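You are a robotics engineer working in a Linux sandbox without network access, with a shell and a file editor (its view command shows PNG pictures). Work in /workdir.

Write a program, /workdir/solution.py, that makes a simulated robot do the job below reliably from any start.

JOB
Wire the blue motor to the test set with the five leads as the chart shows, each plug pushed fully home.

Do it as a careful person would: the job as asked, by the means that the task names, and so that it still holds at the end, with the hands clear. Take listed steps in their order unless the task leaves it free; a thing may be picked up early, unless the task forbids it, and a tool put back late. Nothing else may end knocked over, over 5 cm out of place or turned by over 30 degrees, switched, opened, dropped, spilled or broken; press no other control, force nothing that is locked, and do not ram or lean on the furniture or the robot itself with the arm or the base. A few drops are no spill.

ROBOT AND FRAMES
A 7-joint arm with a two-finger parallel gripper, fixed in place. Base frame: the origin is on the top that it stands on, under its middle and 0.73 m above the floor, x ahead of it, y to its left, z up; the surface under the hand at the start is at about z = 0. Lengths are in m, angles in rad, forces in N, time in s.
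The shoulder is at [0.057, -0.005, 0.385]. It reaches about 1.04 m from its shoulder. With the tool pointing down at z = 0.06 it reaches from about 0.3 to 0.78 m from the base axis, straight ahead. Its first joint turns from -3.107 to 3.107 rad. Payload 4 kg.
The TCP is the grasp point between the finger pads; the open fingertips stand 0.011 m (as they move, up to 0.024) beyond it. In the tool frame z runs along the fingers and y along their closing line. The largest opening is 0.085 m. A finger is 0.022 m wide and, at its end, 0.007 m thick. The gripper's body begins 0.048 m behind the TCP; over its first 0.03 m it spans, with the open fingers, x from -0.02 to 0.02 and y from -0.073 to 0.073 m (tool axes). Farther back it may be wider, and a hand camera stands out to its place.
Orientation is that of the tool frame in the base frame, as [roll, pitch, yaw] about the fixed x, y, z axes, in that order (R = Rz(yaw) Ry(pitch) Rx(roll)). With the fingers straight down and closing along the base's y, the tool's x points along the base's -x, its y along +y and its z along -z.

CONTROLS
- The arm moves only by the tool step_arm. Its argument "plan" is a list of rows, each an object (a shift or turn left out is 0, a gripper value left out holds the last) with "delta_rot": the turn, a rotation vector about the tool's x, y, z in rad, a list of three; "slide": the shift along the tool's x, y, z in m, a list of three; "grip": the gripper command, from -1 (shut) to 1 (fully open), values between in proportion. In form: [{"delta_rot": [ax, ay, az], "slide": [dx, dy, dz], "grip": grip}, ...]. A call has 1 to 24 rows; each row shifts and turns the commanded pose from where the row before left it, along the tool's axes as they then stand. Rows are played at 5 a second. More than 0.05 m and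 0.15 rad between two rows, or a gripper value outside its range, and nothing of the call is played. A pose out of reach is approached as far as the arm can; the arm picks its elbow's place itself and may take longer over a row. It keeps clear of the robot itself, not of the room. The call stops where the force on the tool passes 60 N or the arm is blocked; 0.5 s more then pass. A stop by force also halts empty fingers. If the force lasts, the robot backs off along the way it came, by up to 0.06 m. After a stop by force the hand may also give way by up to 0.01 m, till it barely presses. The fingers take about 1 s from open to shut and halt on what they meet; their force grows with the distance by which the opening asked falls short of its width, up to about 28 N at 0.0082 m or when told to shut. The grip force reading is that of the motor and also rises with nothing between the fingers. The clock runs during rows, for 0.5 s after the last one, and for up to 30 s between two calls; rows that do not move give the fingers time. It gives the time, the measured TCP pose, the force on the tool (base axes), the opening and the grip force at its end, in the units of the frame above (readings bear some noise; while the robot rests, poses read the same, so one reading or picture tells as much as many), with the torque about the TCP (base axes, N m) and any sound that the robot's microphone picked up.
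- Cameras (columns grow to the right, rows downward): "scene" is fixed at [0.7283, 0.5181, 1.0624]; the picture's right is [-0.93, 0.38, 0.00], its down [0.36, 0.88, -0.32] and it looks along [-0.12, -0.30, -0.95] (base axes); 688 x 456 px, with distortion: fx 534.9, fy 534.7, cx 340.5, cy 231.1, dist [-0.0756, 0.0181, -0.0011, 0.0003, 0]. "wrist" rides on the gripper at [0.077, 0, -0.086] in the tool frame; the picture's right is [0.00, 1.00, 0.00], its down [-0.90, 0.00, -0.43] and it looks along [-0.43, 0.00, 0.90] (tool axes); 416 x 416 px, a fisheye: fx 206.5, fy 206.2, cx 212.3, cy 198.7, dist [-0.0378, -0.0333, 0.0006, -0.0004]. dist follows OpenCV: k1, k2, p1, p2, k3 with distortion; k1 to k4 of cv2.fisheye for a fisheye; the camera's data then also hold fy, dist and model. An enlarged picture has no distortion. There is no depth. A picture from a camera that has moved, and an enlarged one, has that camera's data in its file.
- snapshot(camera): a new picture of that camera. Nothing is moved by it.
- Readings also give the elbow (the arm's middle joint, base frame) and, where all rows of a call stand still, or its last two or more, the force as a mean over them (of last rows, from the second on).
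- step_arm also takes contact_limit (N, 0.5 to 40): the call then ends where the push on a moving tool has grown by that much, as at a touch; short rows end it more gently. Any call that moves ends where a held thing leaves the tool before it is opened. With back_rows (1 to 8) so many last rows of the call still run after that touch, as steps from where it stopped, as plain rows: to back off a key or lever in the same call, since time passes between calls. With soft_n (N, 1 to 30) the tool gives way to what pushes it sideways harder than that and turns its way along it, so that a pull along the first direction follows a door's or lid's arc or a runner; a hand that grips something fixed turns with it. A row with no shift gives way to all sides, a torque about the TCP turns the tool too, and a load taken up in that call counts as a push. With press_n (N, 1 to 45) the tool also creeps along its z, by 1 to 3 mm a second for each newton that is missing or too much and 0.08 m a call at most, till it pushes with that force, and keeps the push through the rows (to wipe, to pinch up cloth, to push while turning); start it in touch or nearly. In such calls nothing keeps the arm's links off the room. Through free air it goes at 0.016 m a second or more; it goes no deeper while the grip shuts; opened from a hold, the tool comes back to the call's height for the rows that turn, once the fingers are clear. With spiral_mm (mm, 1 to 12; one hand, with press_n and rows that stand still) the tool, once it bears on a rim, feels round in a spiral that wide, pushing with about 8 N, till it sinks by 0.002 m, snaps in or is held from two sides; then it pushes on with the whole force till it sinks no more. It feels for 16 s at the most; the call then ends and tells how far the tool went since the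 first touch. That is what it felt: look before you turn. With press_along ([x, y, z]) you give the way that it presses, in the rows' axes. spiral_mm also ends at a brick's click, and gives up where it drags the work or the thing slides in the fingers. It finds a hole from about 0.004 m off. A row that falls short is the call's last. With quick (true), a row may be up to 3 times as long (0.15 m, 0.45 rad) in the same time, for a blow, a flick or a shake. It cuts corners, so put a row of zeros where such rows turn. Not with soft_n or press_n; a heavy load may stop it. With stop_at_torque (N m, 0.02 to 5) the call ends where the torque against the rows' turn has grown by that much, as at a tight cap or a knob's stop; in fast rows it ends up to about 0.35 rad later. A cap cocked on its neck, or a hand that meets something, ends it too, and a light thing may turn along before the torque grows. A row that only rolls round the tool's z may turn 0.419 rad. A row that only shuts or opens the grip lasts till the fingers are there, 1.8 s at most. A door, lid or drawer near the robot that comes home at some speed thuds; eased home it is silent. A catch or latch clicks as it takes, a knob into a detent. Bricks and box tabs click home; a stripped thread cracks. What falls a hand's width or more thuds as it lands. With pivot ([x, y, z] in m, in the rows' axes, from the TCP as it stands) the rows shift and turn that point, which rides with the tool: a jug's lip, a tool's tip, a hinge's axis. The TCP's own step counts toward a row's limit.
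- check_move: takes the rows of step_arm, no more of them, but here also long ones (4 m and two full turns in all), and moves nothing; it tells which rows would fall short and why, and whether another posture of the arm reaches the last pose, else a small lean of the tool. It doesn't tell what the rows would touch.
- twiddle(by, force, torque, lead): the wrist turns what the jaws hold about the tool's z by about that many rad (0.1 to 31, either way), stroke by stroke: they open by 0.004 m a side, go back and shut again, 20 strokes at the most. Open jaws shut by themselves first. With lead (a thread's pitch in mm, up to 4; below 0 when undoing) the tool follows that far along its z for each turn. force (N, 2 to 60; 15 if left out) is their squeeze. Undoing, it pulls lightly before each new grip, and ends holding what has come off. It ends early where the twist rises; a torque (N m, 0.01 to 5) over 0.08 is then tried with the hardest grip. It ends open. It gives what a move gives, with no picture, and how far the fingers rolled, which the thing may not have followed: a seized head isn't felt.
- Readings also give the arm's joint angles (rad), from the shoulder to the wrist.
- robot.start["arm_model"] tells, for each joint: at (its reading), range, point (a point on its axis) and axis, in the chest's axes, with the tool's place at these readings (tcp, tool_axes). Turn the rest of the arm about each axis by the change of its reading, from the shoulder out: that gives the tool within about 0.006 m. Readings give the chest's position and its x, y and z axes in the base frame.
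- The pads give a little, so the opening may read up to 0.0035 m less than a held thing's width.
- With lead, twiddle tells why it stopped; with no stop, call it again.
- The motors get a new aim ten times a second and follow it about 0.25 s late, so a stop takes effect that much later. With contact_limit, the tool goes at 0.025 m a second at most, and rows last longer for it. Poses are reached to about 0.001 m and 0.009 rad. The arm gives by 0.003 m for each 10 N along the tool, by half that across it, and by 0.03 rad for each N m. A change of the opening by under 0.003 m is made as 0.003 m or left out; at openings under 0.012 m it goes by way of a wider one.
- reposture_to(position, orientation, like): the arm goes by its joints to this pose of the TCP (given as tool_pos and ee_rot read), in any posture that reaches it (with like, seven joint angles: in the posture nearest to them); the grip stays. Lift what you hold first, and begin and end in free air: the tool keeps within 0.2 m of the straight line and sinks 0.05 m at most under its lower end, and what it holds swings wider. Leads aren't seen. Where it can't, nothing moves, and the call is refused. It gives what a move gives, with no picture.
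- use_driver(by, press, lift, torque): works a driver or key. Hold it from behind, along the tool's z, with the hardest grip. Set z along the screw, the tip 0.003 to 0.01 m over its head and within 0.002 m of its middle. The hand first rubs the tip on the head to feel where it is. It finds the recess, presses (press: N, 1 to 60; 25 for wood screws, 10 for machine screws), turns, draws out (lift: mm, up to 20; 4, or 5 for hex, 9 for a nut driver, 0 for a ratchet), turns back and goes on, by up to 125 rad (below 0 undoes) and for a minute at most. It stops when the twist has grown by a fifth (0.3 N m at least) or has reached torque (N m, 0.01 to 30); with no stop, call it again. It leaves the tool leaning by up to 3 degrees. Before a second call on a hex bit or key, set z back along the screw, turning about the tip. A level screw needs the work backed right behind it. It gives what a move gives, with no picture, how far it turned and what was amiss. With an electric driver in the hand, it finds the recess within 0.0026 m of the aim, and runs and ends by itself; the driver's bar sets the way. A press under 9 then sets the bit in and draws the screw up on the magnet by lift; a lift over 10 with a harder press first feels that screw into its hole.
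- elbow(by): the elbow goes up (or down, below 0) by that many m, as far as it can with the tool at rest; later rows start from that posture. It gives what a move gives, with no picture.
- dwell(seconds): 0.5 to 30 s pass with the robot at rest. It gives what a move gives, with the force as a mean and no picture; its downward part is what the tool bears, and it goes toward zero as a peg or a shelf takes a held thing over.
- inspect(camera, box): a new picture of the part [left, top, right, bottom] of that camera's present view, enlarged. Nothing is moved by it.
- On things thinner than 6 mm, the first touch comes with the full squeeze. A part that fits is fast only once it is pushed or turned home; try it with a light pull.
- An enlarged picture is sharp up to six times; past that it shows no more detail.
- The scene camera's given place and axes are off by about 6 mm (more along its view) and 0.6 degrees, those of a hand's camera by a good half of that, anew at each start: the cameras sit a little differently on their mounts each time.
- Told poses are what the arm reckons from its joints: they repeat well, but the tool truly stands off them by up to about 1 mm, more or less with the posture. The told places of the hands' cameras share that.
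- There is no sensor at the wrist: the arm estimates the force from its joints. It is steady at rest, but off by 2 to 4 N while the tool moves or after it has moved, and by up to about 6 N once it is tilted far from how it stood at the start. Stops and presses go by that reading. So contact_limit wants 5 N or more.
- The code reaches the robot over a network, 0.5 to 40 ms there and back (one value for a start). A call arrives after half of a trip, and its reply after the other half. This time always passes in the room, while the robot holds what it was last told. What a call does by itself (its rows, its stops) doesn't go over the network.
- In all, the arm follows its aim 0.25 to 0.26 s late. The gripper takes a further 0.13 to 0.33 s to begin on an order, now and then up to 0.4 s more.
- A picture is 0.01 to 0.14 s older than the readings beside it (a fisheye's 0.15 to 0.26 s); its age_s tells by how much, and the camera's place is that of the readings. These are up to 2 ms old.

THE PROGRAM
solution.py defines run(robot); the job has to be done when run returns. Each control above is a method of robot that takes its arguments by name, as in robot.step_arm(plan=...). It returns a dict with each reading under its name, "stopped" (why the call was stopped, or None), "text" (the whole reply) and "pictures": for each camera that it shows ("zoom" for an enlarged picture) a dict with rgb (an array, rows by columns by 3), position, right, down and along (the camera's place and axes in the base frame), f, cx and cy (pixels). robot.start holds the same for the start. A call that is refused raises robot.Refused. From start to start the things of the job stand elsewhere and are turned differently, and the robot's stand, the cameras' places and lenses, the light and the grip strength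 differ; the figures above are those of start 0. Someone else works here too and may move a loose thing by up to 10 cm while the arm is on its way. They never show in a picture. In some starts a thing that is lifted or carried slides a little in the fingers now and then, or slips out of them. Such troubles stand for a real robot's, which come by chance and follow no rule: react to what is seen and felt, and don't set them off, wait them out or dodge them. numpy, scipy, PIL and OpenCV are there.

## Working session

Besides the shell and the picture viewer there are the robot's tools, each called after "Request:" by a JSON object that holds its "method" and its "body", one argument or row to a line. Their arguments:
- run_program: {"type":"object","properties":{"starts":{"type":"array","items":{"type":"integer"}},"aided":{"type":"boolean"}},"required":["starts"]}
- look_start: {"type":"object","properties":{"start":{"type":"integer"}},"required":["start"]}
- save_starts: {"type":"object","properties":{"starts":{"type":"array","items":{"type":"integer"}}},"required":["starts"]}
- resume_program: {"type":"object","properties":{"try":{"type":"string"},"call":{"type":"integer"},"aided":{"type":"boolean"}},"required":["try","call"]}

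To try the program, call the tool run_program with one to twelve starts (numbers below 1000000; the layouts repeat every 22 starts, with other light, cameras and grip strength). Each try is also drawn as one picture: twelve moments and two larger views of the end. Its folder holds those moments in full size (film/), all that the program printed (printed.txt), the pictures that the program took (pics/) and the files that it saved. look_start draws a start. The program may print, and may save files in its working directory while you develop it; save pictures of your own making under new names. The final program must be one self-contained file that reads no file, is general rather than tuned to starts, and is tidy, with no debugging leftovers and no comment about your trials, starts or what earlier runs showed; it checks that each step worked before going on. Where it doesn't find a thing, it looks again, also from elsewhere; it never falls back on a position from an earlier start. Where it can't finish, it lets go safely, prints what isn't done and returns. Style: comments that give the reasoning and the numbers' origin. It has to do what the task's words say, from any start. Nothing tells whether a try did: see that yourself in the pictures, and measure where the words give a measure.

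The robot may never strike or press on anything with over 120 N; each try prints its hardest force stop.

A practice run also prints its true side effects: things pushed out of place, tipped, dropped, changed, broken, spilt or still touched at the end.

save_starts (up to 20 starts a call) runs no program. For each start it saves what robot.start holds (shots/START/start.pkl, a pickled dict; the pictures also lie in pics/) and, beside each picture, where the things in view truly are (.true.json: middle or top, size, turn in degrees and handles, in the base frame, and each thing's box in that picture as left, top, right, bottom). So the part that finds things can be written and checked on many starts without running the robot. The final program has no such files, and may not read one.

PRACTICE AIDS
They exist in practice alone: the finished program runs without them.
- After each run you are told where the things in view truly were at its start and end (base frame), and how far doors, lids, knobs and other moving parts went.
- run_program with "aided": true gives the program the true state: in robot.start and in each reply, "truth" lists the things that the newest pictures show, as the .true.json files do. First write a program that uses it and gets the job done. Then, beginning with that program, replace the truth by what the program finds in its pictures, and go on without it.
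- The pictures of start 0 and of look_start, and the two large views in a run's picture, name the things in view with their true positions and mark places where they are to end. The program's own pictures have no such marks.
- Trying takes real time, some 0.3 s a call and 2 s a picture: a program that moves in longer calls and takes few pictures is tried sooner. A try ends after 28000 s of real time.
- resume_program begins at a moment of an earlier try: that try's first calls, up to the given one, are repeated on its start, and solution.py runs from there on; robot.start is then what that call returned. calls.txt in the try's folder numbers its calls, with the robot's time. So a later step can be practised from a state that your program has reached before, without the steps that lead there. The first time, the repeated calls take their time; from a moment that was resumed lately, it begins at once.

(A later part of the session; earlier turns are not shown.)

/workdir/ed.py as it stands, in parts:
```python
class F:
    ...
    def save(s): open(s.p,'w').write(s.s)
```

```bash
cd /workdir; cat src/e_job.py
```

```text
# ---------------------------------------------------------------- the job

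HOVER = 0.045           # height above a grip for the last look
LOOK_GAP = 0.04         # the fingers leave the plug and its surroundings in view
ROOM = 0.004            # between hand and device, twice the error of their poses
HIGH = PIN + 0.095      # height above a seat at which the pin passes over the arches of seated cables
OVER = PIN + 0.06       # height above a seat from which the rings are measured
RUN_UP = 0.025          # how far behind its socket a plug comes down
BACK_OFF = frame((0, 0, -0.04))     # along the fingers, this takes the pads off a seated plug


class Grip:
    """A way to take a lying plug, or a piece of its cable.

    The pads meet it `back` behind its front face, tilted by `tilt` toward the camera's
    side (the pin's, unless `flip`) and rolled by `roll` about the plug.  They open to
    `gap`, and their lowest corner comes down to `floor` above the bench.
    """

    def __init__(self, back, gap, tilt=np.pi / 2 - SLANT, roll=0.0, flip=False, floor=0.0):
        self.back, self.gap, self.tilt, self.roll, self.flip, self.floor = back, gap, tilt, roll, flip, floor

    def pose(self, plug):
        sink = (plug[2, 3] - self.floor - (self.gap / 2 + PAD_THICK) * abs(np.sin(self.roll))) / np.cos(self.roll)
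        # The plug's axis cuts a chord off the pad's lowest corner; its middle is the grip point.
        slope = np.tan(max(self.tilt, 1e-3))
        ahead = (min(sink / slope, 2 * PAD_HALF) - sink * slope) / 2
        point = np.array([-PAD_HALF, 0, TIP_Z]) + turn([0, -self.tilt, 0]) @ (ahead, 0, -sink)
        rotation = turn(plug[:3, 2] * self.roll) @ hand_rotation(bearing(plug[:3, 2]) + np.pi * self.flip, self.tilt)
        return frame(apply(plug, (0, 0, -self.back)) - rotation @ point, rotation)

    def along(self):
        """The stretch of the plug beside which the pads are lower than a cable's top."""
        reach = 0.0055 if self.tilt > 0.5 else PAD_HALF
        return -self.back + np.linspace(-reach, reach, 12)

    def lands_free(self, plug):
        """Whether the pads come down on bare bench, and shut without catching a cable."""
        across = np.arange(plug.pose[2, 3] + 0.0025, self.gap / 2 + PAD_THICK + 0.0005, 0.001)
        return plug.view.clutter(plug.pose, np.r_[across, -across], self.along(), but=plug.colour) < 0.85

    def is_crossed(self, plug):
        """Whether another cable lies across the plug just there."""
        return plug.view.clutter(plug.pose, (-0.003, 0.0, 0.003), self.along(), but=plug.colour) > 0.85


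# Grips from which a plug can go straight into its socket.  Nearer than 0.018 m to the
# front the pads would meet the panel, farther than 0.024 m they would leave the body.
FINE_GRIPS = [Grip(back, gap) for gap in (0.022, 0.018) for back in (0.021, 0.024, 0.018)]
# Grips that only serve to move a plug to a bare spot, the best first.  A tilt adds reach,
# a roll leans the hand off a device, and a floor keeps the pads above cables.
TILTS = ((0, False), (20, False), (0, True), (20, True), (35, False), (10, False), (48, False), (35, True))
BODY_GRIPS = [Grip(back, 0.018, rad(tilt), rad(roll), flip, floor)
              for rolls, floor in (((0,), 0.0), ((12, -12), 0.0), ((0,), 0.0045))
              for tilt, flip in TILTS for back in (0.015, 0.023, 0.008) for roll in rolls if tilt <= 35 or not floor]
# A hand that stands askew to the plug gets past a corner.  The plug is then 0.028 m across,
# and the pads either turn it straight or hold it by its ends.
ASKEW = rad(30)
ASKEW_GRIPS = [Grip(0.012, 0.034, rad(tilt), rad(roll)) for tilt, roll in ((0, 0), (20, 0), (12, 0), (30, 0), (0, 12), (0, -12))]
CABLE_GRIPS = [Grip(0.0, 0.013, rad(tilt), flip=flip) for tilt, flip in TILTS[:5]]


class Wiring(Cell):
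    def __init__(self, robot):
        super().__init__(robot)
        self.trail = []         # while a lead is held: the poses that lead back to where it lay
        self.misses = []        # tool poses of grips that didn't work

    def has_missed(self, pose):
        return any(distance < 0.007 and angle < 0.2 for distance, angle in (apart(pose, miss) for miss in self.misses))

    def tether_allows(self, colour, points, length):
        """Whether the points are in reach of that much cable from the lead's seated plug, if it has one."""
        tops = [apply(device.socket(name), UP * (BODY + TAPER)) for device in self.devices
                for name, wired in device.wired.items() if wired == colour]
        # The bends at both ends and round the devices take up 0.08 m.
        return np.all([np.linalg.norm(points - top, axis=-1) < length - 0.08 for top in tops], axis=0)

    def is_overhung(self, points):
        """Whether wired leads hang over the points.  They would close over a hand there, and hook it as it rose."""
        u, v, _ = self.on_bench(points).T
        motor, test_set = (self.on_bench(device.pose[:3, 3]) for device in self.devices)
        return (bool(set(self.motor.wired.values()) & set(self.test_set.wired.values()))
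                & (u > motor[0] - 0.03) & (u < test_set[0] + 0.03) & (v < max(motor[1], test_set[1]) + 0.15))

    def is_fenced_in(self, plug):
        """Whether a wired lead is seen to pass before the plug, or within 0.025 m of it."""
        strip = self.bench @ frame(self.on_bench(plug.middle))
        points = apply(strip, list(itertools.product(np.arange(-0.025, 0.026, 0.002), np.arange(-0.025, 0.1, 0.002), [0])))
        return any(self.overview.picture.sample(points[None], self.overview.solid[colour])[0][self.overview.sees(points)].max(initial=0) > 0.5
                   for colour in set(self.motor.wired.values()) & set(self.test_set.wired.values()))

    def neighbours_clear(self, grip, plug):
        """The least distance from the hand, in the grip's pose, to other loose plugs."""
        boxes = [box for other in self.loose if np.linalg.norm(other.middle - plug[:3, 3]) < 0.15
                 for box in other.boxes()]
        return hand_clearance(boxes, [grip.pose(plug)], grip.gap).min() if boxes else 1.0

    def descent(self, grip, plug):
        """The way down to a grip and the hand's least distance to the devices on it."""
        pose = grip.pose(plug)
        way = [aloft(pose), shifted(pose, UP * HOVER), pose]
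        boxes = self.obstacles()
        return way, min(hand_clearance(boxes, in_steps(way[0], way[1:2]), LOOK_GAP).min(),
                        hand_clearance(boxes, in_steps(way[1], way[2:], step=0.015), grip.gap).min())

    def is_feasible(self, grip, piece, least=ROOM):
        way, room = self.descent(grip, piece.pose)
        return room > least and self.arm.best_merit(way, self.obstacles() + [BENCH]) > 0

    def seats(self, device, socket, held):
        """The plug's poses at home, with the tool's, in which the hand clears seated plugs.

        The hand always leans back: at the front or sides its camera would hook a cable.
        """
        for lean in rad([-90, -75, -105, -60, -120, -45]):
            home = device.socket(socket) @ frame(rotation=hand_rotation(lean, 0))
            seat = home @ inverse(held)
            way = in_steps(shifted(seat, UP * OVER), [seat, seat @ BACK_OFF], step=0.01)
            if hand_clearance(self.obstacles() + [BENCH], way, 0.02).min() > 0.001:
                yield lean, seat

    def sweep(self, device, seat, run_up=RUN_UP):
        """Two poses with the pin just clear of the panel, behind the socket and before it.

        Seated cables arch over their neighbours, and would get pinched under a plug that
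        came straight down.  Coming from behind, the plug pushes them away to the front.
        """
        def at(v, z=PIN + 0.0015):
            return shifted(seat, UP * z + device.pose[:3, 1] * v)

        def is_free(v):
            return hand_clearance(self.obstacles(), [at(v), at(v, OVER)], 0.013).min() > 0.003

        return [at([0.0, *itertools.takewhile(is_free, side)][-1]) for side in (-np.arange(0.01, run_up + 0.001, 0.0075), [0.009])]

    def run_in(self, device, seat):
        """The way to above a seat; the plug comes in from the front, trailing its cable."""
        front, behind = shifted(seat, UP * HIGH + device.pose[:3, 1] * 0.09), self.sweep(device, seat)[0]
        return [front, raised_to(behind, front[2, 3]), raised_to(behind, seat[2, 3] + OVER)]

    def carries(self, lift, device, seat, held):
        """Ways that begin with the poses of the lift and end above a seat."""
        front, *rest = self.run_in(device, seat)
        for swing, rise in ((0.5, 0.6), (0.2, 0.85), (0.0, 0.85), (0.2, 1.2)):
            middle = frame(blend(lift[-1], front, 0.6)[:3, 3], blend(lift[-1], front, swing)[:3, :3])
            middle[2, 3] = lift[-1][2, 3] + rise * (front[2, 3] - lift[-1][2, 3])
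            way = [*lift, middle, front, *rest]
            poses = in_steps(way[0], way[1:], step=0.02)
            tips = np.array([apply(pose @ held, (0, 0, PIN)) for pose in poses])
            if min(hand_clearance(self.obstacles(), poses, 0.013).min(), clearance(self.obstacles(), tips).min()) > 0.003:
                yield way

    def routes(self, grip, plug, device, socket, rearing=0.0):
        """Whole ways from a grip to the socket, each with the hand's lean there and the carry.

        The plug may first rear up by an angle.  A cable that lies across its own then slides
        off, instead of being scooped up by the arch that forms behind an upright plug.
        """
        start = grip.pose(plug)
        held = inverse(start) @ plug
        lift = [plug @ frame((up, 0, -back), turn([0, part * rearing, 0])) @ inverse(held)
                for up, back, part in (((0.015, 0, 0), (0.08, 0.01, 0.6), (0.16, 0.06, 1)) if rearing else [(0.03, 0, 0)])]
        for lean, seat in self.seats(device, socket, held):
            for carry in itertools.islice(self.carries(lift, device, seat, held), 2):
                yield [start] + carry + [self.sweep(device, seat)[0], seat, seat @ BACK_OFF], lean, carry

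    def rearings(self, plug):
        """The angles by which a plug may rear up, the best first; not where a cable would slide off the bench."""
        behind = np.arange(-0.15, -BODY, 0.002)
        is_overlaid = self.overview.clutter(plug.pose, np.linspace(-0.012, 0.012, 13), behind, but=plug.colour) > 0.5
        is_inland = self.on_bench(apply(plug.pose, behind[:, None] * UP))[:, 1].max() < -0.07
        return rad([25, 15, 0] if is_overlaid and is_inland else [0])

    def approach(self, lead_in, routes):
        """Go to the start of `lead_in` in a posture that does for it and one of the routes; returns that, or None."""
        for least in (0.55, 0.3, 0.0):
            for route in routes:
                if self.arm.travel(lead_in + route[0], self.obstacles() + [BENCH], least):
                    return route
        return None

    def take(self, plug, device, socket):
        """Take a plug where it lies, if it can go straight to its socket from there.

        Returns its pose in the hand, the hand's lean at the socket and the carry, or None.
        """
        def suits(grip):
            # A neighbour that is brushed by a millimetre just rolls aside.
            return (grip.lands_free(plug) and not grip.is_crossed(plug) and not self.has_missed(grip.pose(plug.pose))
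                    and self.neighbours_clear(grip, plug.pose) > -0.001 and self.descent(grip, plug.pose)[1] > 0.005)

        grip = next(filter(suits, FINE_GRIPS), None)
        for rearing in self.rearings(plug) if grip else ():
            route = self.approach(self.descent(grip, plug.pose)[0], list(self.routes(grip, plug.pose, device, socket, rearing)))
            if route:
                self.debug(*(("rear", np.degrees(rearing).round()) if rearing else ("rings",)))
                return self.pick_up(self.look_again(plug, grip), grip), *route[1:]
        self.debug("noroute" if grip else "nogrip", [(int(g.lands_free(plug)), int(g.is_crossed(plug)), round(1000 * self.neighbours_clear(g, plug.pose)), round(1000 * self.descent(g, plug.pose)[1])) for g in FINE_GRIPS[3:4]])
        return None

    def look_again(self, plug, grip):
        """From above the plug: go down till the camera is close, and return the plug's exact pose."""
        self.arm.open_to(LOOK_GAP)
        self.arm.move([shifted(grip.pose(plug.pose), UP * HOVER)])
        self.arm.rest()
        view = self.close_view(plug)
        pose = fit_outline(view.picture, plug.pose)
        if view.shows_body(plug.colour, pose):
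            return pose
        if not hidden(view.picture.pose[:3, 3], apply(plug.pose, [(0, 0, 0), (0, 0, -BODY)]), self.obstacles()).any():
            raise Trouble(f"the {plug.colour} plug is not where it was")
        self.debug("blind")
        return plug.pose        # something hides it from here, so the look from aloft has to do

    def shut_on(self, piece, grip):
        """From just above a plug or a piece of cable: go down and shut.  Returns its pose in the hand."""
        arm, pose = self.arm, grip.pose(piece)
        # A touch on the bench fixes the plug's depth in the pads better than the told pose does.
        arm.attempt([shifted(pose, -UP * (0.0 if grip.floor else 0.004))], step=0.004, contact_limit=7)
        if arm.pose[2, 3] - pose[2, 3] > 0.0028:
            raise Trouble("the fingers landed on something")
        arm.open_to(0)
        self.trail = [arm.pose]
        if not -0.002 < arm.gap - 2 * piece[2, 3] < (0.017 if grip in ASKEW_GRIPS else 0.002):
            raise Trouble("the fingers didn't get the lead alone")
        return inverse(pose) @ piece

    def pick_up(self, piece, grip):
        arm, pose = self.arm, grip.pose(piece)
        self.misses.append(pose)
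        arm.open_to(grip.gap)
        arm.move([shifted(pose, UP * 0.03)])
        arm.settle_at(shifted(pose, UP * 0.016))
        held = self.shut_on(piece, grip)
        self.misses.pop()
        return held

    def carry(self, way):
        self.trail += way
        self.arm.move(way, step=0.025, angle=0.1)

    def lower(self, pose):
        self.arm.attempt([shifted(pose, UP * 0.001)], step=0.005, contact_limit=7)

    def let_go(self):
        self.arm.open_to(min(self.arm.gap + 0.009, FULL_GAP))
        self.trail = []
        self.arm.attempt([shifted(self.arm.pose, UP * 0.03)], step=0.015)

    def bare_spots(self, plug, device, socket):
        """Poses near the plug from which it could go straight to its socket, the best first."""
        way_out = bearing(self.bench[:3, 0]) + (np.pi if device is self.motor else 0)
        shifts = np.arange(-0.2, 0.201, 0.01)
        trials = np.array(list(itertools.product(shifts, shifts, rad([0, 15, -15, 30, -30]))))
        fronts = apply(flat_frame(*plug.pose[:3, 3], way_out), trials * (1, 1, 0))
        pins = np.c_[np.cos(way_out + trials[:, 2]), np.sin(way_out + trials[:, 2]), np.zeros(len(trials))]
        # The pads need 0.02 m to each side of the body, the pin and the tail half as much.
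< truncated lines 261-414 >
...t, outs[i] * (behind + stroke))]
                if (hand_clearance(boxes, [start], 0.0).min() > 0.003
                        and hand_clearance(plug.boxes(), in_steps(way[1], way[2:3], step=0.004), 0.0).min() > 0.0015
                        and hand_clearance(boxes, in_steps(way[0], way, step=0.015), 0.0).min() > 0.003):
                    yield way

    def rake(self, plug):
        """Draw out a plug that lies too near to something for any grip; False if it doesn't, or can't be."""
        if any(self.is_feasible(grip, piece) for grip, piece, _ in self.body_holds(plug) if not grip.floor):
            return False
        arm = self.arm
        for way in self.rakes(plug):
            if not self.has_missed(way[2]) and arm.travel(way, self.obstacles() + [BENCH]):
                self.misses.append(way[2])
                arm.open_to(0)
                arm.move(way[1:2])
                arm.settle_at(way[1])
                arm.attempt([shifted(way[2], -UP * 0.003)], step=0.004, contact_limit=7)
                height = arm.pose[2, 3] - way[2][2, 3]
                self.debug("rake", round(height, 4), self.on_bench(plug.middle)[:2].round(2).tolist())
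                # It clears the bench by 0.001 m; if it has landed on the lead, it bears on that by as much.
                lift = UP * (height + (0.001 if height < 0.003 else -0.001))
                arm.attempt([shifted(pose, lift) for pose in way[2:]], step=0.005, contact_limit=15)
                return True
        return False

    def held_pose(self, meant):
        """The plug's pose in the hand as the camera sees it now, how well that fits, and the picture."""
        plug = self.arm.pose @ meant
        picture = self.enlarge(apply(plug, plug_patch((-0.012, 0.012), (-BODY - 0.014, PIN + 0.008))))
        plug, fit = fit_held(picture, plug)
        return inverse(self.arm.pose) @ plug, fit, picture

    def remeasure(self, device, socket):
        """Correct the device's pose by its free rings, seen in the posture in which the plug goes in."""
        free = sorted(device.free_sockets(),
                      key=lambda name: np.linalg.norm(np.subtract(device.sockets[name], device.sockets[socket])))[:3]
        picture, rings = self.read_rings(device, 0.005, free)
        if not rings and len(free) < 3:     # cables may hide the last ones; the pin will tell
            self.debug("norings")
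            return
        slack = np.array([0.003, 0.003, 0.0005, 0.001, 0.001, 0.005])
        pose, misfit = fit_panel(picture, device, rings, slack) if rings else (None, np.inf)
        if misfit > 0.0004:
            device.may_have_moved = True
            raise Trouble(f"the sockets of the {device.name} are not where they were")
        self.debug("rings", list(rings), device.socket(socket), pose @ frame((*device.sockets[socket], 0)))
        device.pose = pose

    def enter(self, device, seat, run_up):
        """Put the pin into the hole, and tell whether it went in; `seat` is the tool's pose with the plug home."""
        arm, sweep = self.arm, self.sweep(device, seat, run_up)
        if not arm.attempt([shifted(sweep[0], UP * 0.004)], step=0.005, contact_limit=15):
            return False
        arm.attempt(sweep, step=0.005, contact_limit=8)
        # The hole takes a pin from 0.0015 m off, and the camera is least sure along its view, which
        # runs along v.  The pin hops from place to place, since dragging it would swing the plug.
        for u, v in ((0, 0), (0, 0.002), (0, -0.002), (0.0018, 0), (-0.0018, 0), (0, 0.004), (0, -0.004)):
            over = shifted(seat, device.pose[:3, :3] @ (u, v, PIN + 0.002))
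            arm.settle_at(over)
            # The pin slides in for 0.009 m against 6 N at most, so more force means it is on the rim.
            arm.attempt([shifted(over, -UP * 0.01)], step=0.002, contact_limit=10)
            depth = PIN + seat[2, 3] - arm.pose[2, 3]
            self.debug("hop", round(depth * 1000, 1))
            if depth > 0.003:
                return True
            arm.attempt([raised_to(arm.pose, over[2, 3])], step=0.004)
        return False

    def push_home(self):
        """Push the entered plug till its catch snaps, and tell whether it did."""
        arm, start = self.arm, self.arm.pose
        # The catch takes about 18 N, and the outstretched arm gives by up to 0.015 m under 30 N.
        arm.attempt([shifted(start, -UP * 0.032)], step=0.002, contact_limit=28)
        self.debug("push", "snap" in arm.sounds, round((arm.pose[2, 3] - start[2, 3]) * 1000, 1))
        # In giving, the arm also presses sideways, which can wedge the pin.  Small circles free it.
        for radius, force in ((0.001, 25), (0.0018, 28), (0.0012, 33)):
            if "snap" in arm.sounds or arm.pose[2, 3] < start[2, 3] - 0.014:
                break
            circle = [shifted(arm.pose, radius * np.array([np.cos(part), np.sin(part), 0])) for part in rad(np.arange(0, 360, 45))]
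            arm.play(arm.rows([arm.pose] + circle + [arm.pose]), press_n=force, press_along=(start[:3, :3].T @ -UP).tolist())
            self.debug("circle", "snap" in arm.sounds, round((arm.pose[2, 3] - start[2, 3]) * 1000, 1), arm.force.tolist())
        return "snap" in arm.sounds

    def bottoms(self):
        """Press the snapped plug onto the panel, and tell whether it feels hard there."""
        arm = self.arm
        # At a stop the hand gives way, and can draw the plug back by 0.002 m.  So the last push
        # has no stop, and is eased off before the fingers open.
        for force in (20, 4):
            before = arm.pose
            arm.play([{}] * 3, press_n=force, press_along=(before[:3, :3].T @ -UP).tolist())
            self.debug("pressed", round(arm.pose[2, 3] * 1000, 1), round(arm.force[2]), arm.sounds.count("snap"))
        # That lets it rise by 0.0004 m at most, but on a pinched cable by 0.0007 m or more.
        return arm.pose[2, 3] - before[2, 3] < 0.00055

    def draw_out(self, seat):
        """Draw the pin straight out; never so hard that the device, of 50 N, comes along."""
        arm = self.arm
        arm.attempt([shifted(arm.pose, UP * 0.002)], step=0.002)
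        drawn = arm.attempt([raised_to(arm.pose, seat[2, 3] + PIN + 0.012)], step=0.003, contact_limit=30)
        self.debug("drawn", drawn, arm.force.tolist(), arm.gap)
        return drawn and arm.gap > 0.011

    def leave_in(self, colour, device, socket):
        self.arm.open_to(0.022)
        self.trail, device.wired[socket] = [], colour
        self.arm.attempt([self.arm.pose @ BACK_OFF], step=0.02)

    def back_up(self, device, seat):
        """Go to where the plug comes down for another attempt, and return the run-up from there."""
        # At the motor, the plug's own cable can carry a tall arch back and drop it behind the pin.
        # That slips off if the plug goes higher, and comes down behind the terminal box.
        run_up, height = (0.07, HIGH + 0.03) if device is self.motor else (RUN_UP, OVER)
        over = raised_to(self.sweep(device, seat, run_up)[0], seat[2, 3] + OVER)
        self.arm.move([raised_to(pose, seat[2, 3] + height) for pose in (self.arm.pose, over)] + [over], step=0.02)
        return run_up

    def wire(self, colour, device, socket, meant, lean, carry):
        """Take the plug in the hand to its socket and push it home; `meant` is its pose in the hand."""
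        arm, run_up, leaning = self.arm, RUN_UP, frame(rotation=hand_rotation(lean, 0))
        self.carry(carry)
        for attempt in range(3):
            if attempt:
                run_up = self.back_up(device, device.socket(socket) @ leaning @ inverse(meant))
            arm.rest()
            self.remeasure(device, socket)
            held, fit, picture = self.held_pose(meant)
            self.debug("over", round(np.degrees(rotvec((inverse(meant) @ held)[:3, :3])[1]), 1), round(fit, 1), meant, held)
            if not attempt and is_draped(picture, arm.pose @ held, colour):
                self.debug("draped")
                continue
            # The hand makes up for the plug's swing, so that the pin goes in upright.
            seat = device.socket(socket) @ leaning @ inverse(held)
            # A plug with all its rims in sight fits by 4 or more.
            if fit < 2.5 or apart(meant, held)[1] > rad(15) or hand_clearance(self.obstacles(), [seat], 0.013).min() < -0.001:
                raise Trouble("the plug has slid in the fingers")
            arm.sounds = ""
            # If it feels soft time after time, it is the device that gives.
            is_home = self.enter(device, seat, run_up) and self.push_home() and (self.bottoms() or attempt == 2)
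            if is_home or not self.draw_out(seat):
                self.leave_in(colour, device, socket)
                if not is_home:     # either its catch holds it after all, or it has slipped out of the fingers
                    self.check_sockets(device)
                return
        arm.move([raised_to(arm.pose, carry[-1][2, 3]), carry[-1]], step=0.02)
        device.may_have_moved = True
        raise Trouble("the plug doesn't go home")

    def hauls(self, device, socket):
        """Ways to unplug a lead, lift it and lay it along the front of the bench, toward the other device.

        Each is the way to the grip, the way up, the way down, and what wire() needs to put the plug back.
        """
        outward = 1 if device is self.test_set else -1
        along, u = bearing(self.bench[:3, 0]), self.on_bench(device.pose[:3, 3])[0]
        for height, span, beyond, twist in itertools.product((0.58, 0.52), (0.61, 0.53), (0.1, 0.03, -0.04), rad([90, 60, 30])):
            # The loose plug touches down 0.09 m from the edge, clear of the wired leads.
            foot = apply(self.bench, (u + outward * beyond, -0.09, 0))
            spot = lying_plug(*(foot - outward * span * self.bench[:3, 0])[:2], along + np.pi * (outward > 0))
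            end = FINE_GRIPS[0].pose(spot)
            held = inverse(end) @ spot
            top = frame(foot + UP * height, hand_rotation(along - np.pi / 2 - outward * twist, 0)) @ inverse(held)
            down = [shifted(end, UP * 0.08 - spot[:3, 2] * 0.1), shifted(end, UP * 0.015 - spot[:3, 2] * 0.01), end]
            if hand_clearance(self.obstacles(), in_steps(top, down), 0.022).min() > 0.01:
                for lean, seat in self.seats(device, socket, held):
                    run_in = self.run_in(device, seat)
                    yield ([aloft(seat @ BACK_OFF), seat @ BACK_OFF, seat], [shifted(seat, UP * HIGH), run_in[0], top],
                           down, (held, lean, run_in))

    def lay_afresh(self, colour, device, socket):
        """Bring a lead's loose plug into the open by lifting the lead from its seated end till it dangles."""
        arm = self.arm
        self.rise()
        del device.wired[socket]
        hauls = [(sum(haul[:3], []), haul) for haul in self.hauls(device, socket)]
        haul = self.approach([], hauls)
        device.wired[socket] = colour
        if not haul:
            raise Trouble(f"the {colour} lead can't be laid afresh")
        (_, before, seat), up, down, way_back = haul[1]
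        arm.open_to(0.022)
        arm.move([before])
        arm.attempt([seat], step=0.005, contact_limit=12)
        arm.open_to(0)
        if abs(arm.gap - 2 * PLUG_RADIUS) > 0.002 or not self.draw_out(seat):
            self.leave_in(colour, device, socket)
            raise Trouble(f"the {colour} plug doesn't come out")
        del device.wired[socket]
        self.trail = down[::-1]
        # A free lead weighs under 1 N; the limit is set by the force reading's drift.
        if not arm.attempt(up, step=0.005, angle=0.02, contact_limit=14) and arm.gap > 0.011:
            self.wire(colour, device, socket, *way_back)
            raise Trouble(f"the {colour} lead is caught")
        arm.move(down[:-1], step=0.02, angle=0.08)
        self.lower(down[-1])
        self.let_go()

    def recover(self):
        """Take a lead that is still held back to where it lay, and free the hand."""
        arm = self.arm
        if self.trail and arm.gap > 0.002:
            trail = self.trail[:1] + in_steps(self.trail[0], self.trail[1:], step=0.01)
            nearest = int(np.argmin([apart(arm.pose, pose)[0] for pose in trail]))
            if nearest < 2 or arm.attempt(trail[nearest - 1:0:-1], step=0.005, angle=0.03, contact_limit=18):
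                self.lower(trail[0])
            self.let_go()
        self.trail = []
        self.rise()

    def connect(self, colour, device, socket, failures, is_last_resort):
        """One attempt to get a plug of that colour into the socket, or at least nearer to that."""
        if device.may_have_moved:
            self.find_again(device)
        plug = self.find_plug(colour, device)
        is_overhung = self.is_overhung(plug.middle)
        if is_overhung and self.is_fenced_in(plug) and not is_last_resort:
            raise OutOfReach(f"the {colour} plug lies under the wired leads")
        # An overhung plug is first moved into the open, unless its cable keeps drawing it back.
        taken = (not is_overhung or failures >= 3) and self.take(plug, device, socket)
        if not taken and not self.rake(plug):
            taken = self.take_aside(plug, device, socket, may_spring=failures % 2 == 1)
        if taken:
            self.wire(colour, device, socket, *taken)

    def trouble_in(self, step, *arguments):
        """Do a step.  If it goes wrong, free the hand and return the trouble; otherwise None."""
        try:
            step(*arguments)
        except Trouble as trouble:
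            self.debug("TROUBLE", trouble)
            self.recover()
            return trouble
        return None

    def wire_lead(self, colour):
        # The test set comes first, as its lower panel takes up too little cable to drag the other plug.
        ends, failures, dead_ends = list(zip((self.test_set, self.motor), CHART[colour])), 0, 0
        for _ in range(18):
            open_ends = [(device, socket) for device, socket in ends if socket not in device.wired]
            if not open_ends or dead_ends >= 5:
                return
            self.debug("=====", colour, open_ends[0][0].name)
            trouble = self.trouble_in(self.connect, colour, *open_ends[0], failures, dead_ends >= 2)
            failures = 0 if open_ends[0][1] in open_ends[0][0].wired else failures + 1
            if isinstance(trouble, OutOfReach) or failures >= 7:
                failures, dead_ends = 0, dead_ends + 1
                if len(open_ends) == 1 and dead_ends < 5:
                    self.debug("afresh")
                    self.trouble_in(self.lay_afresh, colour, *next(end for end in ends if end not in open_ends))
                # Either way the other end has the next turn.
                ends = open_ends[::-1] if len(open_ends) == 2 else ends

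    def debug(self, *a):
        pass
```

```bash
cd /workdir; ls runs/069_start138; tail -n 45 runs/069_start138/calls.txt | cut -c1-220; ls runs/069_start138/pics | tail -30; cat pics2.py; grep -n "def " src/d_job.py src/b_see.py src/c_plugs.py
```

```text
calls.txt
film
film.png
pics
printed.txt
solution.py
874 1327.8 s reposture_to
875 1330.9 s reposture_to
876 1332.7 s reposture_to
877 1332.7 s check_move
878 1333.5 s step_arm
879 1334.6 s step_arm
880 1336.1 s step_arm
881 1336.8 s step_arm
882 1337.9 s dwell
883 1337.9 s inspect
884 1339.3 s step_arm
885 1340.1 s step_arm
886 1340.8 s step_arm
887 1342.8 s step_arm
888 1344.1 s step_arm
889 1346.3 s step_arm
890 1348.4 s step_arm
891 1350.5 s step_arm
892 1352.5 s step_arm
893 1353.5 s dwell
894 1353.5 s inspect
895 1353.6 s inspect
896 1357.0 s step_arm
897 1359.1 s step_arm
898 1359.9 s step_arm
899 1360.6 s step_arm
900 1361.3 s step_arm
901 1363.2 s step_arm
902 1366.0 s step_arm
903 1367.1 s step_arm
904 1368.2 s step_arm
905 1369.8 s step_arm
906 1370.7 s step_arm
907 1371.7 s step_arm
908 1371.7 s check_move
909 1372.9 s step_arm
910 1373.8 s step_arm
911 1374.8 s dwell
912 1374.8 s inspect
913 1375.6 s step_arm
914 1375.6 s check_move
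915 1377.2 s step_arm
916 1378.1 s step_arm
917 1379.3 s step_arm
918 1380.1 s step_arm
835_zoom.json
835_zoom.png
847_zoom.json
847_zoom.png
863_zoom.json
863_zoom.png
864_zoom.json
864_zoom.png
889_wrist.json
889_wrist.png
890_zoom.json
890_zoom.png
900_zoom.json
900_zoom.png
912_zoom.json
912_zoom.png
913_zoom.json
913_zoom.png
934_wrist.json
934_wrist.png
935_zoom.json
935_zoom.png
946_zoom.json
946_zoom.png
957_zoom.json
957_zoom.png
958_zoom.json
958_zoom.png
976_zoom.json
976_zoom.png
import sys,glob
from PIL import Image
fs=sorted(glob.glob(f'/workdir/runs/{sys.argv[1]}/pics/*.png'),key=lambda f:int(f.split('/')[-1].split('_')[0]))
if len(sys.argv)>2: fs=fs[slice(*[int(x) if x else None for x in sys.argv[2].split(':')])]
W,H=400,270
m=Image.new('RGB',(4*W,H*((len(fs)+3)//4)))
for i,f in enumerate(fs):
    x=Image.open(f);x.thumbnail((W,H));m.paste(x,(W*(i%4),H*(i//4)))
m.save('/workdir/v/m.png')
src/d_job.py:9:def aloft(pose):
src/d_job.py:13:def view_pose(target, distance, side, tilt, aim):
src/d_job.py:23:    def __init__(self, robot):
src/d_job.py:33:    def obstacles(self):
src/d_job.py:40:    def set_bench(self, edge):
src/d_job.py:50:    def on_bench(self, points):
src/d_job.py:54:    def snapshot(self):
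src/d_job.py:57:    def lens_now(self):
src/d_job.py:63:    def enlarge(self, points):
src/d_job.py:74:    def rise(self):
src/d_job.py:79:    def go_to(self, poses):
src/d_job.py:93:    def look_down(self, target, distance, side, aim=rad(15)):
src/d_job.py:98:    def spot(self, device, picture, centre, reach):
src/d_job.py:107:    def first_views(self):
src/d_job.py:114:    def find_devices(self):
src/d_job.py:134:    def locate(self, device):
src/d_job.py:142:    def take_edge(self, picture, guess):
src/d_job.py:147:    def read_rings(self, device, reach, names):
src/d_job.py:153:    def face(self, device, side, tilt):
src/d_job.py:159:    def sight(self, device, side, tilt):
src/d_job.py:173:    def survey(self):
src/d_job.py:189:    def find_again(self, device):
src/d_job.py:199:    def check_sockets(self, device):
src/d_job.py:206:    def bench_view(self, picture, centre, radius):
src/d_job.py:209:    def lookouts(self, device):
src/d_job.py:216:    def overlook(self, u, v, side):
src/d_job.py:225:    def close_view(self, plug):
src/d_job.py:229:    def has_in_view(self, plug):
src/d_job.py:235:    def look_closer(self, plug):
src/d_job.py:244:    def look_along(self, plug):
src/d_job.py:252:    def find_plug(self, colour, device):
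src/b_see.py:8:    def __init__(self, data, mount):
src/b_see.py:16:    def project(self, points):
src/b_see.py:27:    def rays(self, pixels):
src/b_see.py:31:    def shows(self, points):
src/b_see.py:35:    def sample(self, points, image=None):
src/b_see.py:42:def plane_grid(pose, half_u, half_v, pitch):
src/b_see.py:48:def meet_plane(camera, rays, plane):
src/b_see.py:55:def find_edge(picture, bench):
src/b_see.py:80:def panel_sketch(device, pitch):
src/b_see.py:85:    def patch(u0, v0, half_u, half_v):
src/b_see.py:103:def match_panel(picture, device, centre, reach, yaws):
src/b_see.py:126:def ring_rays(picture, socket, reach):
src/b_see.py:171:def find_rings(picture, device, names, reach):
src/b_see.py:176:def ring_misfit(camera, panel, sockets, rings):
src/b_see.py:181:def fit_panel(picture, device, rings, slack):
src/b_see.py:186:    def misfit(change):
src/b_see.py:194:def calibrate(sightings):
src/b_see.py:203:    def unpack(x):
src/b_see.py:209:    def misfit(x):
src/c_plugs.py:11:def ramp(value, zero, one):
src/c_plugs.py:15:def tint_of(logs):
src/c_plugs.py:21:def paints(tint):
src/c_plugs.py:27:def plug_patch(across, along):
src/c_plugs.py:32:def hidden(eye, points, boxes):
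src/c_plugs.py:43:def climb(score, reach, rounds):
src/c_plugs.py:54:def moved(plug, changes, points):
src/c_plugs.py:60:def after(plug, change):
src/c_plugs.py:64:def outline(plug, eye):
src/c_plugs.py:80:def fit_outline(picture, plug, is_rough=False):
src/c_plugs.py:82:    def score(changes):
src/c_plugs.py:106:def fit_held(picture, plug):
src/c_plugs.py:121:    def shifts(changes):
src/c_plugs.py:125:    def score(changes, width, count=len(edges)):
src/c_plugs.py:143:def is_draped(picture, plug, colour):
src/c_plugs.py:156:    def __init__(self, colour, pose, likeness, view):
src/c_plugs.py:161:    def boxes(self):
src/c_plugs.py:169:    def __init__(self, picture, centre, radius, bench, boxes):
src/c_plugs.py:191:    def sees(self, points):
src/c_plugs.py:194:    def shares(self, colour, plug, changes):
src/c_plugs.py:202:    def plug_near(self, colour, spot):
src/c_plugs.py:204:        def contrast(changes):
src/c_plugs.py:216:    def pin_first(self, colour, pose):
src/c_plugs.py:225:    def shows_body(self, colour, pose):
src/c_plugs.py:232:    def plugs(self):
src/c_plugs.py:248:    def cable(self, plug):
src/c_plugs.py:262:    def paint_at(self, points, but=None):
src/c_plugs.py:268:    def clutter(self, plug, across, along, but=None):
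src/c_plugs.py:272:    def strands(self, but):
src/c_plugs.py:285:    def bare_radius(self, points, but):
```

```bash
cd /workdir; cat src/d_job.py | sed -n 1,100p; sed -n 185,225p src/d_job.py; sed -n 1,45p src/b_see.py; sed -n 1,42p src/c_plugs.py; sed -n 140,156p src/c_plugs.py; ls runs/069_start138/film; tail -n 3 runs/069_start138/calls.txt; grep -n "inspect\|snapshot" runs/069_start138/calls.txt | tail
```

```text
# ---------------------------------------------------------------- the workplace

CRUISE_Z = 0.25         # the lowest point of the hand passes over seated cables at this height
CAMERA_TILT = rad(25.5)  # the camera looks this far off the tool's z, toward the fingers


def aloft(pose):
    return shifted(pose, UP * max(0.0, CRUISE_Z - apply(pose, hand_points(0.02))[:, 2].min()))


def view_pose(target, distance, side, tilt, aim):
    """The tool pose that shows the target `aim` above the picture's middle, clear of the fingers."""
    rotation = hand_rotation(side, tilt)
    ray = np.array([np.sin(aim - CAMERA_TILT), 0, np.cos(aim - CAMERA_TILT)])
    return frame(target - rotation @ (CAMERA_AT + distance * ray), rotation)


class Cell:
    """What is known of the workplace, and the ways to look at it."""

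    def __init__(self, robot):
        self.robot, self.arm = robot, Arm(robot)
        self.motor, self.test_set = new_motor(), new_test_set()
        self.devices = (self.motor, self.test_set)
        self.mount = np.eye(4)
        self.lens = robot.start["pictures"]["wrist"]
        self.bench = None       # frame on the front edge, level with the test set: x along it, y outward
        self.backdrop = []
        self.overview, self.loose = None, []

    def obstacles(self):
        boxes = STAND + self.backdrop
        for device in self.devices:
            if device.pose is not None:
                boxes = boxes + device.boxes() + device.plug_boxes()
        return boxes

    def set_bench(self, edge):
        """Lay the bench frame on that edge, and keep the arm off the chart and the wall."""
        self.bench = edge
        # The chart (0.42 m wide, 0.265 m high) stands behind the test set's right half, 0.40 m or more
        # from the edge, and leans back by 33 degrees.
        chart = Box(self.bench @ frame((0, -0.40, 0), turn([rad(33), 0, 0])), (-0.24, -0.1, 0), (0.38, 0, 0.32))
        # The bench is 0.70 m deep.  The elbow is 0.02 m thicker than the links, and strays by 0.04 m.
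        self.arm.wall = Box(self.bench, (-2, -2, -1), (2, -0.64, 2))
        self.backdrop = [chart, self.arm.wall]

    def on_bench(self, points):
        """Points in the bench frame."""
        return apply(inverse(self.bench), points)

    def snapshot(self):
        return Picture(self.robot.snapshot(camera="wrist")["pictures"]["wrist"], self.mount)

    def lens_now(self):
        """The wrist camera as it stands; its told place rides with the tool, so that takes no new picture."""
        lens = Picture(self.lens, self.mount)
        lens.pose = self.arm.pose @ frame(CAMERA_AT, turn([0, -CAMERA_TILT, 0]) @ turn(UP * np.pi / 2)) @ self.mount
        return lens

    def enlarge(self, points):
        """An enlarged picture of the part of the wrist camera's view that holds the points."""
        lens = self.lens_now()
        # Beyond 125 px from the middle an undistorted picture spends its pixels on the rim.
        pixels = np.clip(lens.project(points), lens.centre - 125, lens.centre + 125)
        middle = (pixels.min(0) + pixels.max(0)) / 2
        half = max(np.ptp(pixels, axis=0).max() / 2, 35)       # six times is the sharpest
        middle = np.clip(middle, lens.centre - 125 + half, lens.centre + 125 - half)
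        box = np.round(np.r_[middle - half, middle + half]).astype(int).tolist()
        return Picture(self.robot.inspect(camera="wrist", box=box)["pictures"]["zoom"], self.mount)

    def rise(self):
        above = aloft(self.arm.pose)
        if apart(self.arm.pose, above)[0] > 0.005:
            self.arm.attempt([above])

    def go_to(self, poses):
        """Take the hand to the first of the poses that it can get to from above."""
        self.rise()
        boxes = self.obstacles() + [BENCH]
        for pose in poses:
            way = [aloft(pose), pose]
            if hand_clearance(boxes, in_steps(way[0], way), self.arm.gap).min() < 0.012:
                continue
            if self.arm.travel(way, boxes):
                self.arm.move([pose])
                self.arm.rest()
                return True
        return False

    def look_down(self, target, distance, side, aim=rad(15)):
        """Put the camera over the target, with its side as near to `side` as the arm allows."""
        return self.go_to(view_pose(target, distance, side + rad(swing), CAMERA_TILT - aim + rad(lean), aim)
                          for lean in (0, 20, -20) for swing in (0, 45, -45, 90, -90, 180))

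    def spot(self, device, picture, centre, reach):
        """Take the device's rough pose from a wide picture, if it shows there."""
        score, pose = match_panel(picture, device, centre, reach, rad(np.arange(-180, 180, 6)))
        # The scene camera puts the edge up to 0.025 m off, and plugs lie as near to it as that.
        if self.look_down(apply(self.bench, (-0.15, -0.1, 0)), 0.45, bearing(self.bench[:3, 1]), aim=0.0):
            self.take_edge(self.snapshot(), self.bench)

    def find_again(self, device):
        """Bring the pose of a device up to date; it keeps the old one if nothing better is seen."""
        device.may_have_moved, known = False, device.pose
        with contextlib.suppress(Trouble):
            self.locate(device)
        distance, angle = apart(known, device.pose)
        if distance < 0.006 and angle < rad(4):     # within the error of a wide picture
            device.pose = known
        return self.sight(device, -90, -25) or self.sight(device, -90, 20)

    def check_sockets(self, device):
        """Strike off the sockets that have lost their plug."""
        if device.wired and (self.face(device, -90, -25) or self.face(device, -90, -10)):
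            for name, rays in self.read_rings(device, 0.003, list(device.wired))[1].items():
                if len(rays) >= 44:     # of 48; seen aslant, a plug hides a quarter of its ring
                    del device.wired[name]

    def bench_view(self, picture, centre, radius):
        return BenchView(picture, centre, radius, self.bench, self.obstacles() + finger_boxes(self.arm.pose, self.arm.gap))

    def lookouts(self, device):
        """Places (u, v, camera side) in the bench frame to look down on, the device's own end first."""
        motor = self.on_bench(self.motor.pose[:3, 3])[0]
        ends = [(motor - 0.13, -0.13, np.pi), (0.14, -0.13, 0.0)]
        own, other = ends if device is self.motor else ends[::-1]
        return [own, (motor / 2, -0.17, -np.pi / 2), (own[0], -0.27, own[2]), other, (motor / 2, -0.05, own[2])]

    def overlook(self, u, v, side):
        """Look down on that part of the bench, and note the loose plugs there."""
        centre = apply(self.bench, (u, v, 0))
        if not self.look_down(centre, 0.38, bearing(self.bench[:3, 0]) + side):
            return []
        self.overview = self.bench_view(self.snapshot(), centre, 0.36)
        self.loose = self.overview.plugs()
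        return self.loose

    def close_view(self, plug):


# ---------------------------------------------------------------- pictures

class Picture:
    """A picture with its camera; `mount` corrects the told camera pose."""

    def __init__(self, data, mount):
        self.data, self.rgb = data, data["rgb"].astype(np.float32)
        axes = np.array([data["right"], data["down"], data["along"]]).T
        self.told = frame(data["position"], Rotation.from_matrix(axes).as_matrix())
        self.pose = self.told @ mount
        self.focal = np.array([data["f"], data.get("fy", data["f"])])
        self.centre = np.array([data["cx"], data["cy"]])

    def project(self, points):
        local = (np.asarray(points, float) - self.pose[:3, 3]) @ self.pose[:3, :3]
        off_axis = np.hypot(local[..., 0], local[..., 1]) + 1e-9
        angle = np.arctan2(off_axis, local[..., 2])
        # Only the radial terms count here; a fisheye has four, a plain lens two, an enlarged picture none.
        is_fisheye = self.data.get("model") == "fisheye"
        radius = angle if is_fisheye else np.tan(angle)
        radius = radius * np.polyval([*self.data.get("dist", [])[:4 if is_fisheye else 2][::-1], 1], radius ** 2)
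        radius = np.where(angle < 1.15, radius, 50.0)      # the lens's circle ends at 66 degrees
        return local[..., :2] * (radius / off_axis)[..., None] * self.focal + self.centre

    def rays(self, pixels):
        """Directions in the camera's frame; for enlarged pictures, which have no distortion."""
        return np.c_[(pixels - self.centre) / self.focal, np.ones(len(pixels))]

    def shows(self, points):
        pixels = self.project(points)
        return np.all((pixels > 1) & (pixels < np.array(self.rgb.shape[1::-1]) - 2), axis=-1)

    def sample(self, points, image=None):
        """The picture (or an image of its size) at a two-dimensional array of points."""
        pixels = self.project(points).astype(np.float32)
        return cv2.remap(self.rgb if image is None else image, pixels[..., 0], pixels[..., 1],
                         cv2.INTER_LINEAR, borderMode=cv2.BORDER_REPLICATE)


def plane_grid(pose, half_u, half_v, pitch):
    """Points on a frame's x-y plane: columns along its x, rows along its y."""
    u, v = np.meshgrid(*[np.arange(-round(h / pitch), round(h / pitch) + 1) * pitch for h in (half_u, half_v)])
    return apply(pose, np.dstack([u, v, np.zeros_like(u)]))


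# ---------------------------------------------------------------- finding plugs

# Hue (degrees) and strength of each lead's colour, as log ratios to the grey bench;
# in these terms light and colour cast drop out.
TINTS = {"red": (1, 0.75), "yellow": (56, 0.85), "green": (131, 0.43), "blue": (-143, 0.71)}
BODY_MIDDLE = np.array([0.0, 0.0, -BODY / 2])


def ramp(value, zero, one):
    return np.clip((value - zero) / (one - zero), 0, 1).astype(np.float32)


def tint_of(logs):
    """Logarithms of red, green and blue as a complex number, whose angle is the hue."""
    red, green, blue = np.moveaxis(logs, -1, 0)
    return (2 * red - green - blue) / np.sqrt(6) + 1j * (green - blue) / np.sqrt(2)


def paints(tint):
    """For each coloured lead, how much the tints look like it."""
    return {colour: ramp(np.abs(tint) / strength, 0.25, 0.7) * ramp(np.abs(wrap(np.angle(tint) - rad(hue))), rad(32), rad(18))
            for colour, (hue, strength) in TINTS.items()}


def plug_patch(across, along):
    """Points in a plug's middle plane, in its frame."""
    return np.array([(0, y, z) for z in along for y in across])


def hidden(eye, points, boxes):
    """Which of the points lie behind one of the boxes."""
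    covered = np.zeros(np.shape(points)[:-1], bool)
    for box in boxes:
        start = apply(inverse(box.pose), eye)
        sight = apply(inverse(box.pose), points) - start + 1e-9
        a, b = (-box.half - start) / sight, (box.half - start) / sight
        covered |= np.maximum(np.minimum(a, b).max(-1), 0) < np.minimum(np.maximum(a, b).min(-1), 1)
    return covered


    return tip @ frame(shifts(best[None])[0], turn(best[3:])) @ frame(-UP * PIN), score(best[None], 0.0002)[0]


def is_draped(picture, plug, colour):
    """Whether another lead's cable hides a held plug's pin from the camera, over 0.002 m or so."""
    pin = apply(plug, plug_patch((-0.0012, 0.0, 0.0012), np.arange(0.0, PIN - 0.002, 0.0005))).reshape(-1, 3, 3)
    # The pads are grey, so they tell the colour cast.
    pads = apply(plug, plug_patch((-0.011, -0.009, 0.009, 0.011), np.linspace(-0.025, -0.01, 6)))
    grey = np.median(picture.sample(pads[None])[0], axis=0)
    return any(np.convolve(paint.min(1), np.ones(4) / 4).max() > 0.3
               for other, paint in paints(tint_of(np.log((picture.sample(pin) + 4) / (grey + 4)))).items() if other != colour)


class Plug:
    """A plug that lies loose, and the view in which it was seen."""

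    def __init__(self, colour, pose, likeness, view):
00_0s.png
01_44s.png
02_82s.png
03_134s.png
04_217s.png
05_343s.png
06_478s.png
07_658s.png
08_815s.png
09_1006s.png
10_1177s.png
11_1380s.png
916 1378.1 s step_arm
917 1379.3 s step_arm
918 1380.1 s step_arm
828:828 1246.4 s inspect
838:838 1262.8 s inspect
850:850 1280.9 s inspect
851:851 1280.9 s inspect
871:871 1316.3 s snapshot
872:872 1317.3 s inspect
883:883 1337.9 s inspect
894:894 1353.5 s inspect
895:895 1353.6 s inspect
912:912 1374.8 s inspect
```

```bash
cd /workdir; python - <<'E'
from PIL import Image
import glob
fs=['runs/069_start138/pics/'+f for f in ('934_wrist.png','946_zoom.png','957_zoom.png','958_zoom.png','976_zoom.png')]+sorted(glob.glob('runs/069_start138/film/*'))[-3:]
m=Image.new('RGB',(1600,900))
for i,f in enumerate(fs):
    x=Image.open(f).convert('RGB');x.thumbnail((400,450));m.paste(x,(400*(i%4),450*(i//4)))
m.save('v/m.png');print(fs)
E
```

```text
['runs/069_start138/pics/934_wrist.png', 'runs/069_start138/pics/946_zoom.png', 'runs/069_start138/pics/957_zoom.png', 'runs/069_start138/pics/958_zoom.png', 'runs/069_start138/pics/976_zoom.png', 'runs/069_start138/film/09_1006s.png', 'runs/069_start138/film/10_1177s.png', 'runs/069_start138/film/11_1380s.png']
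```

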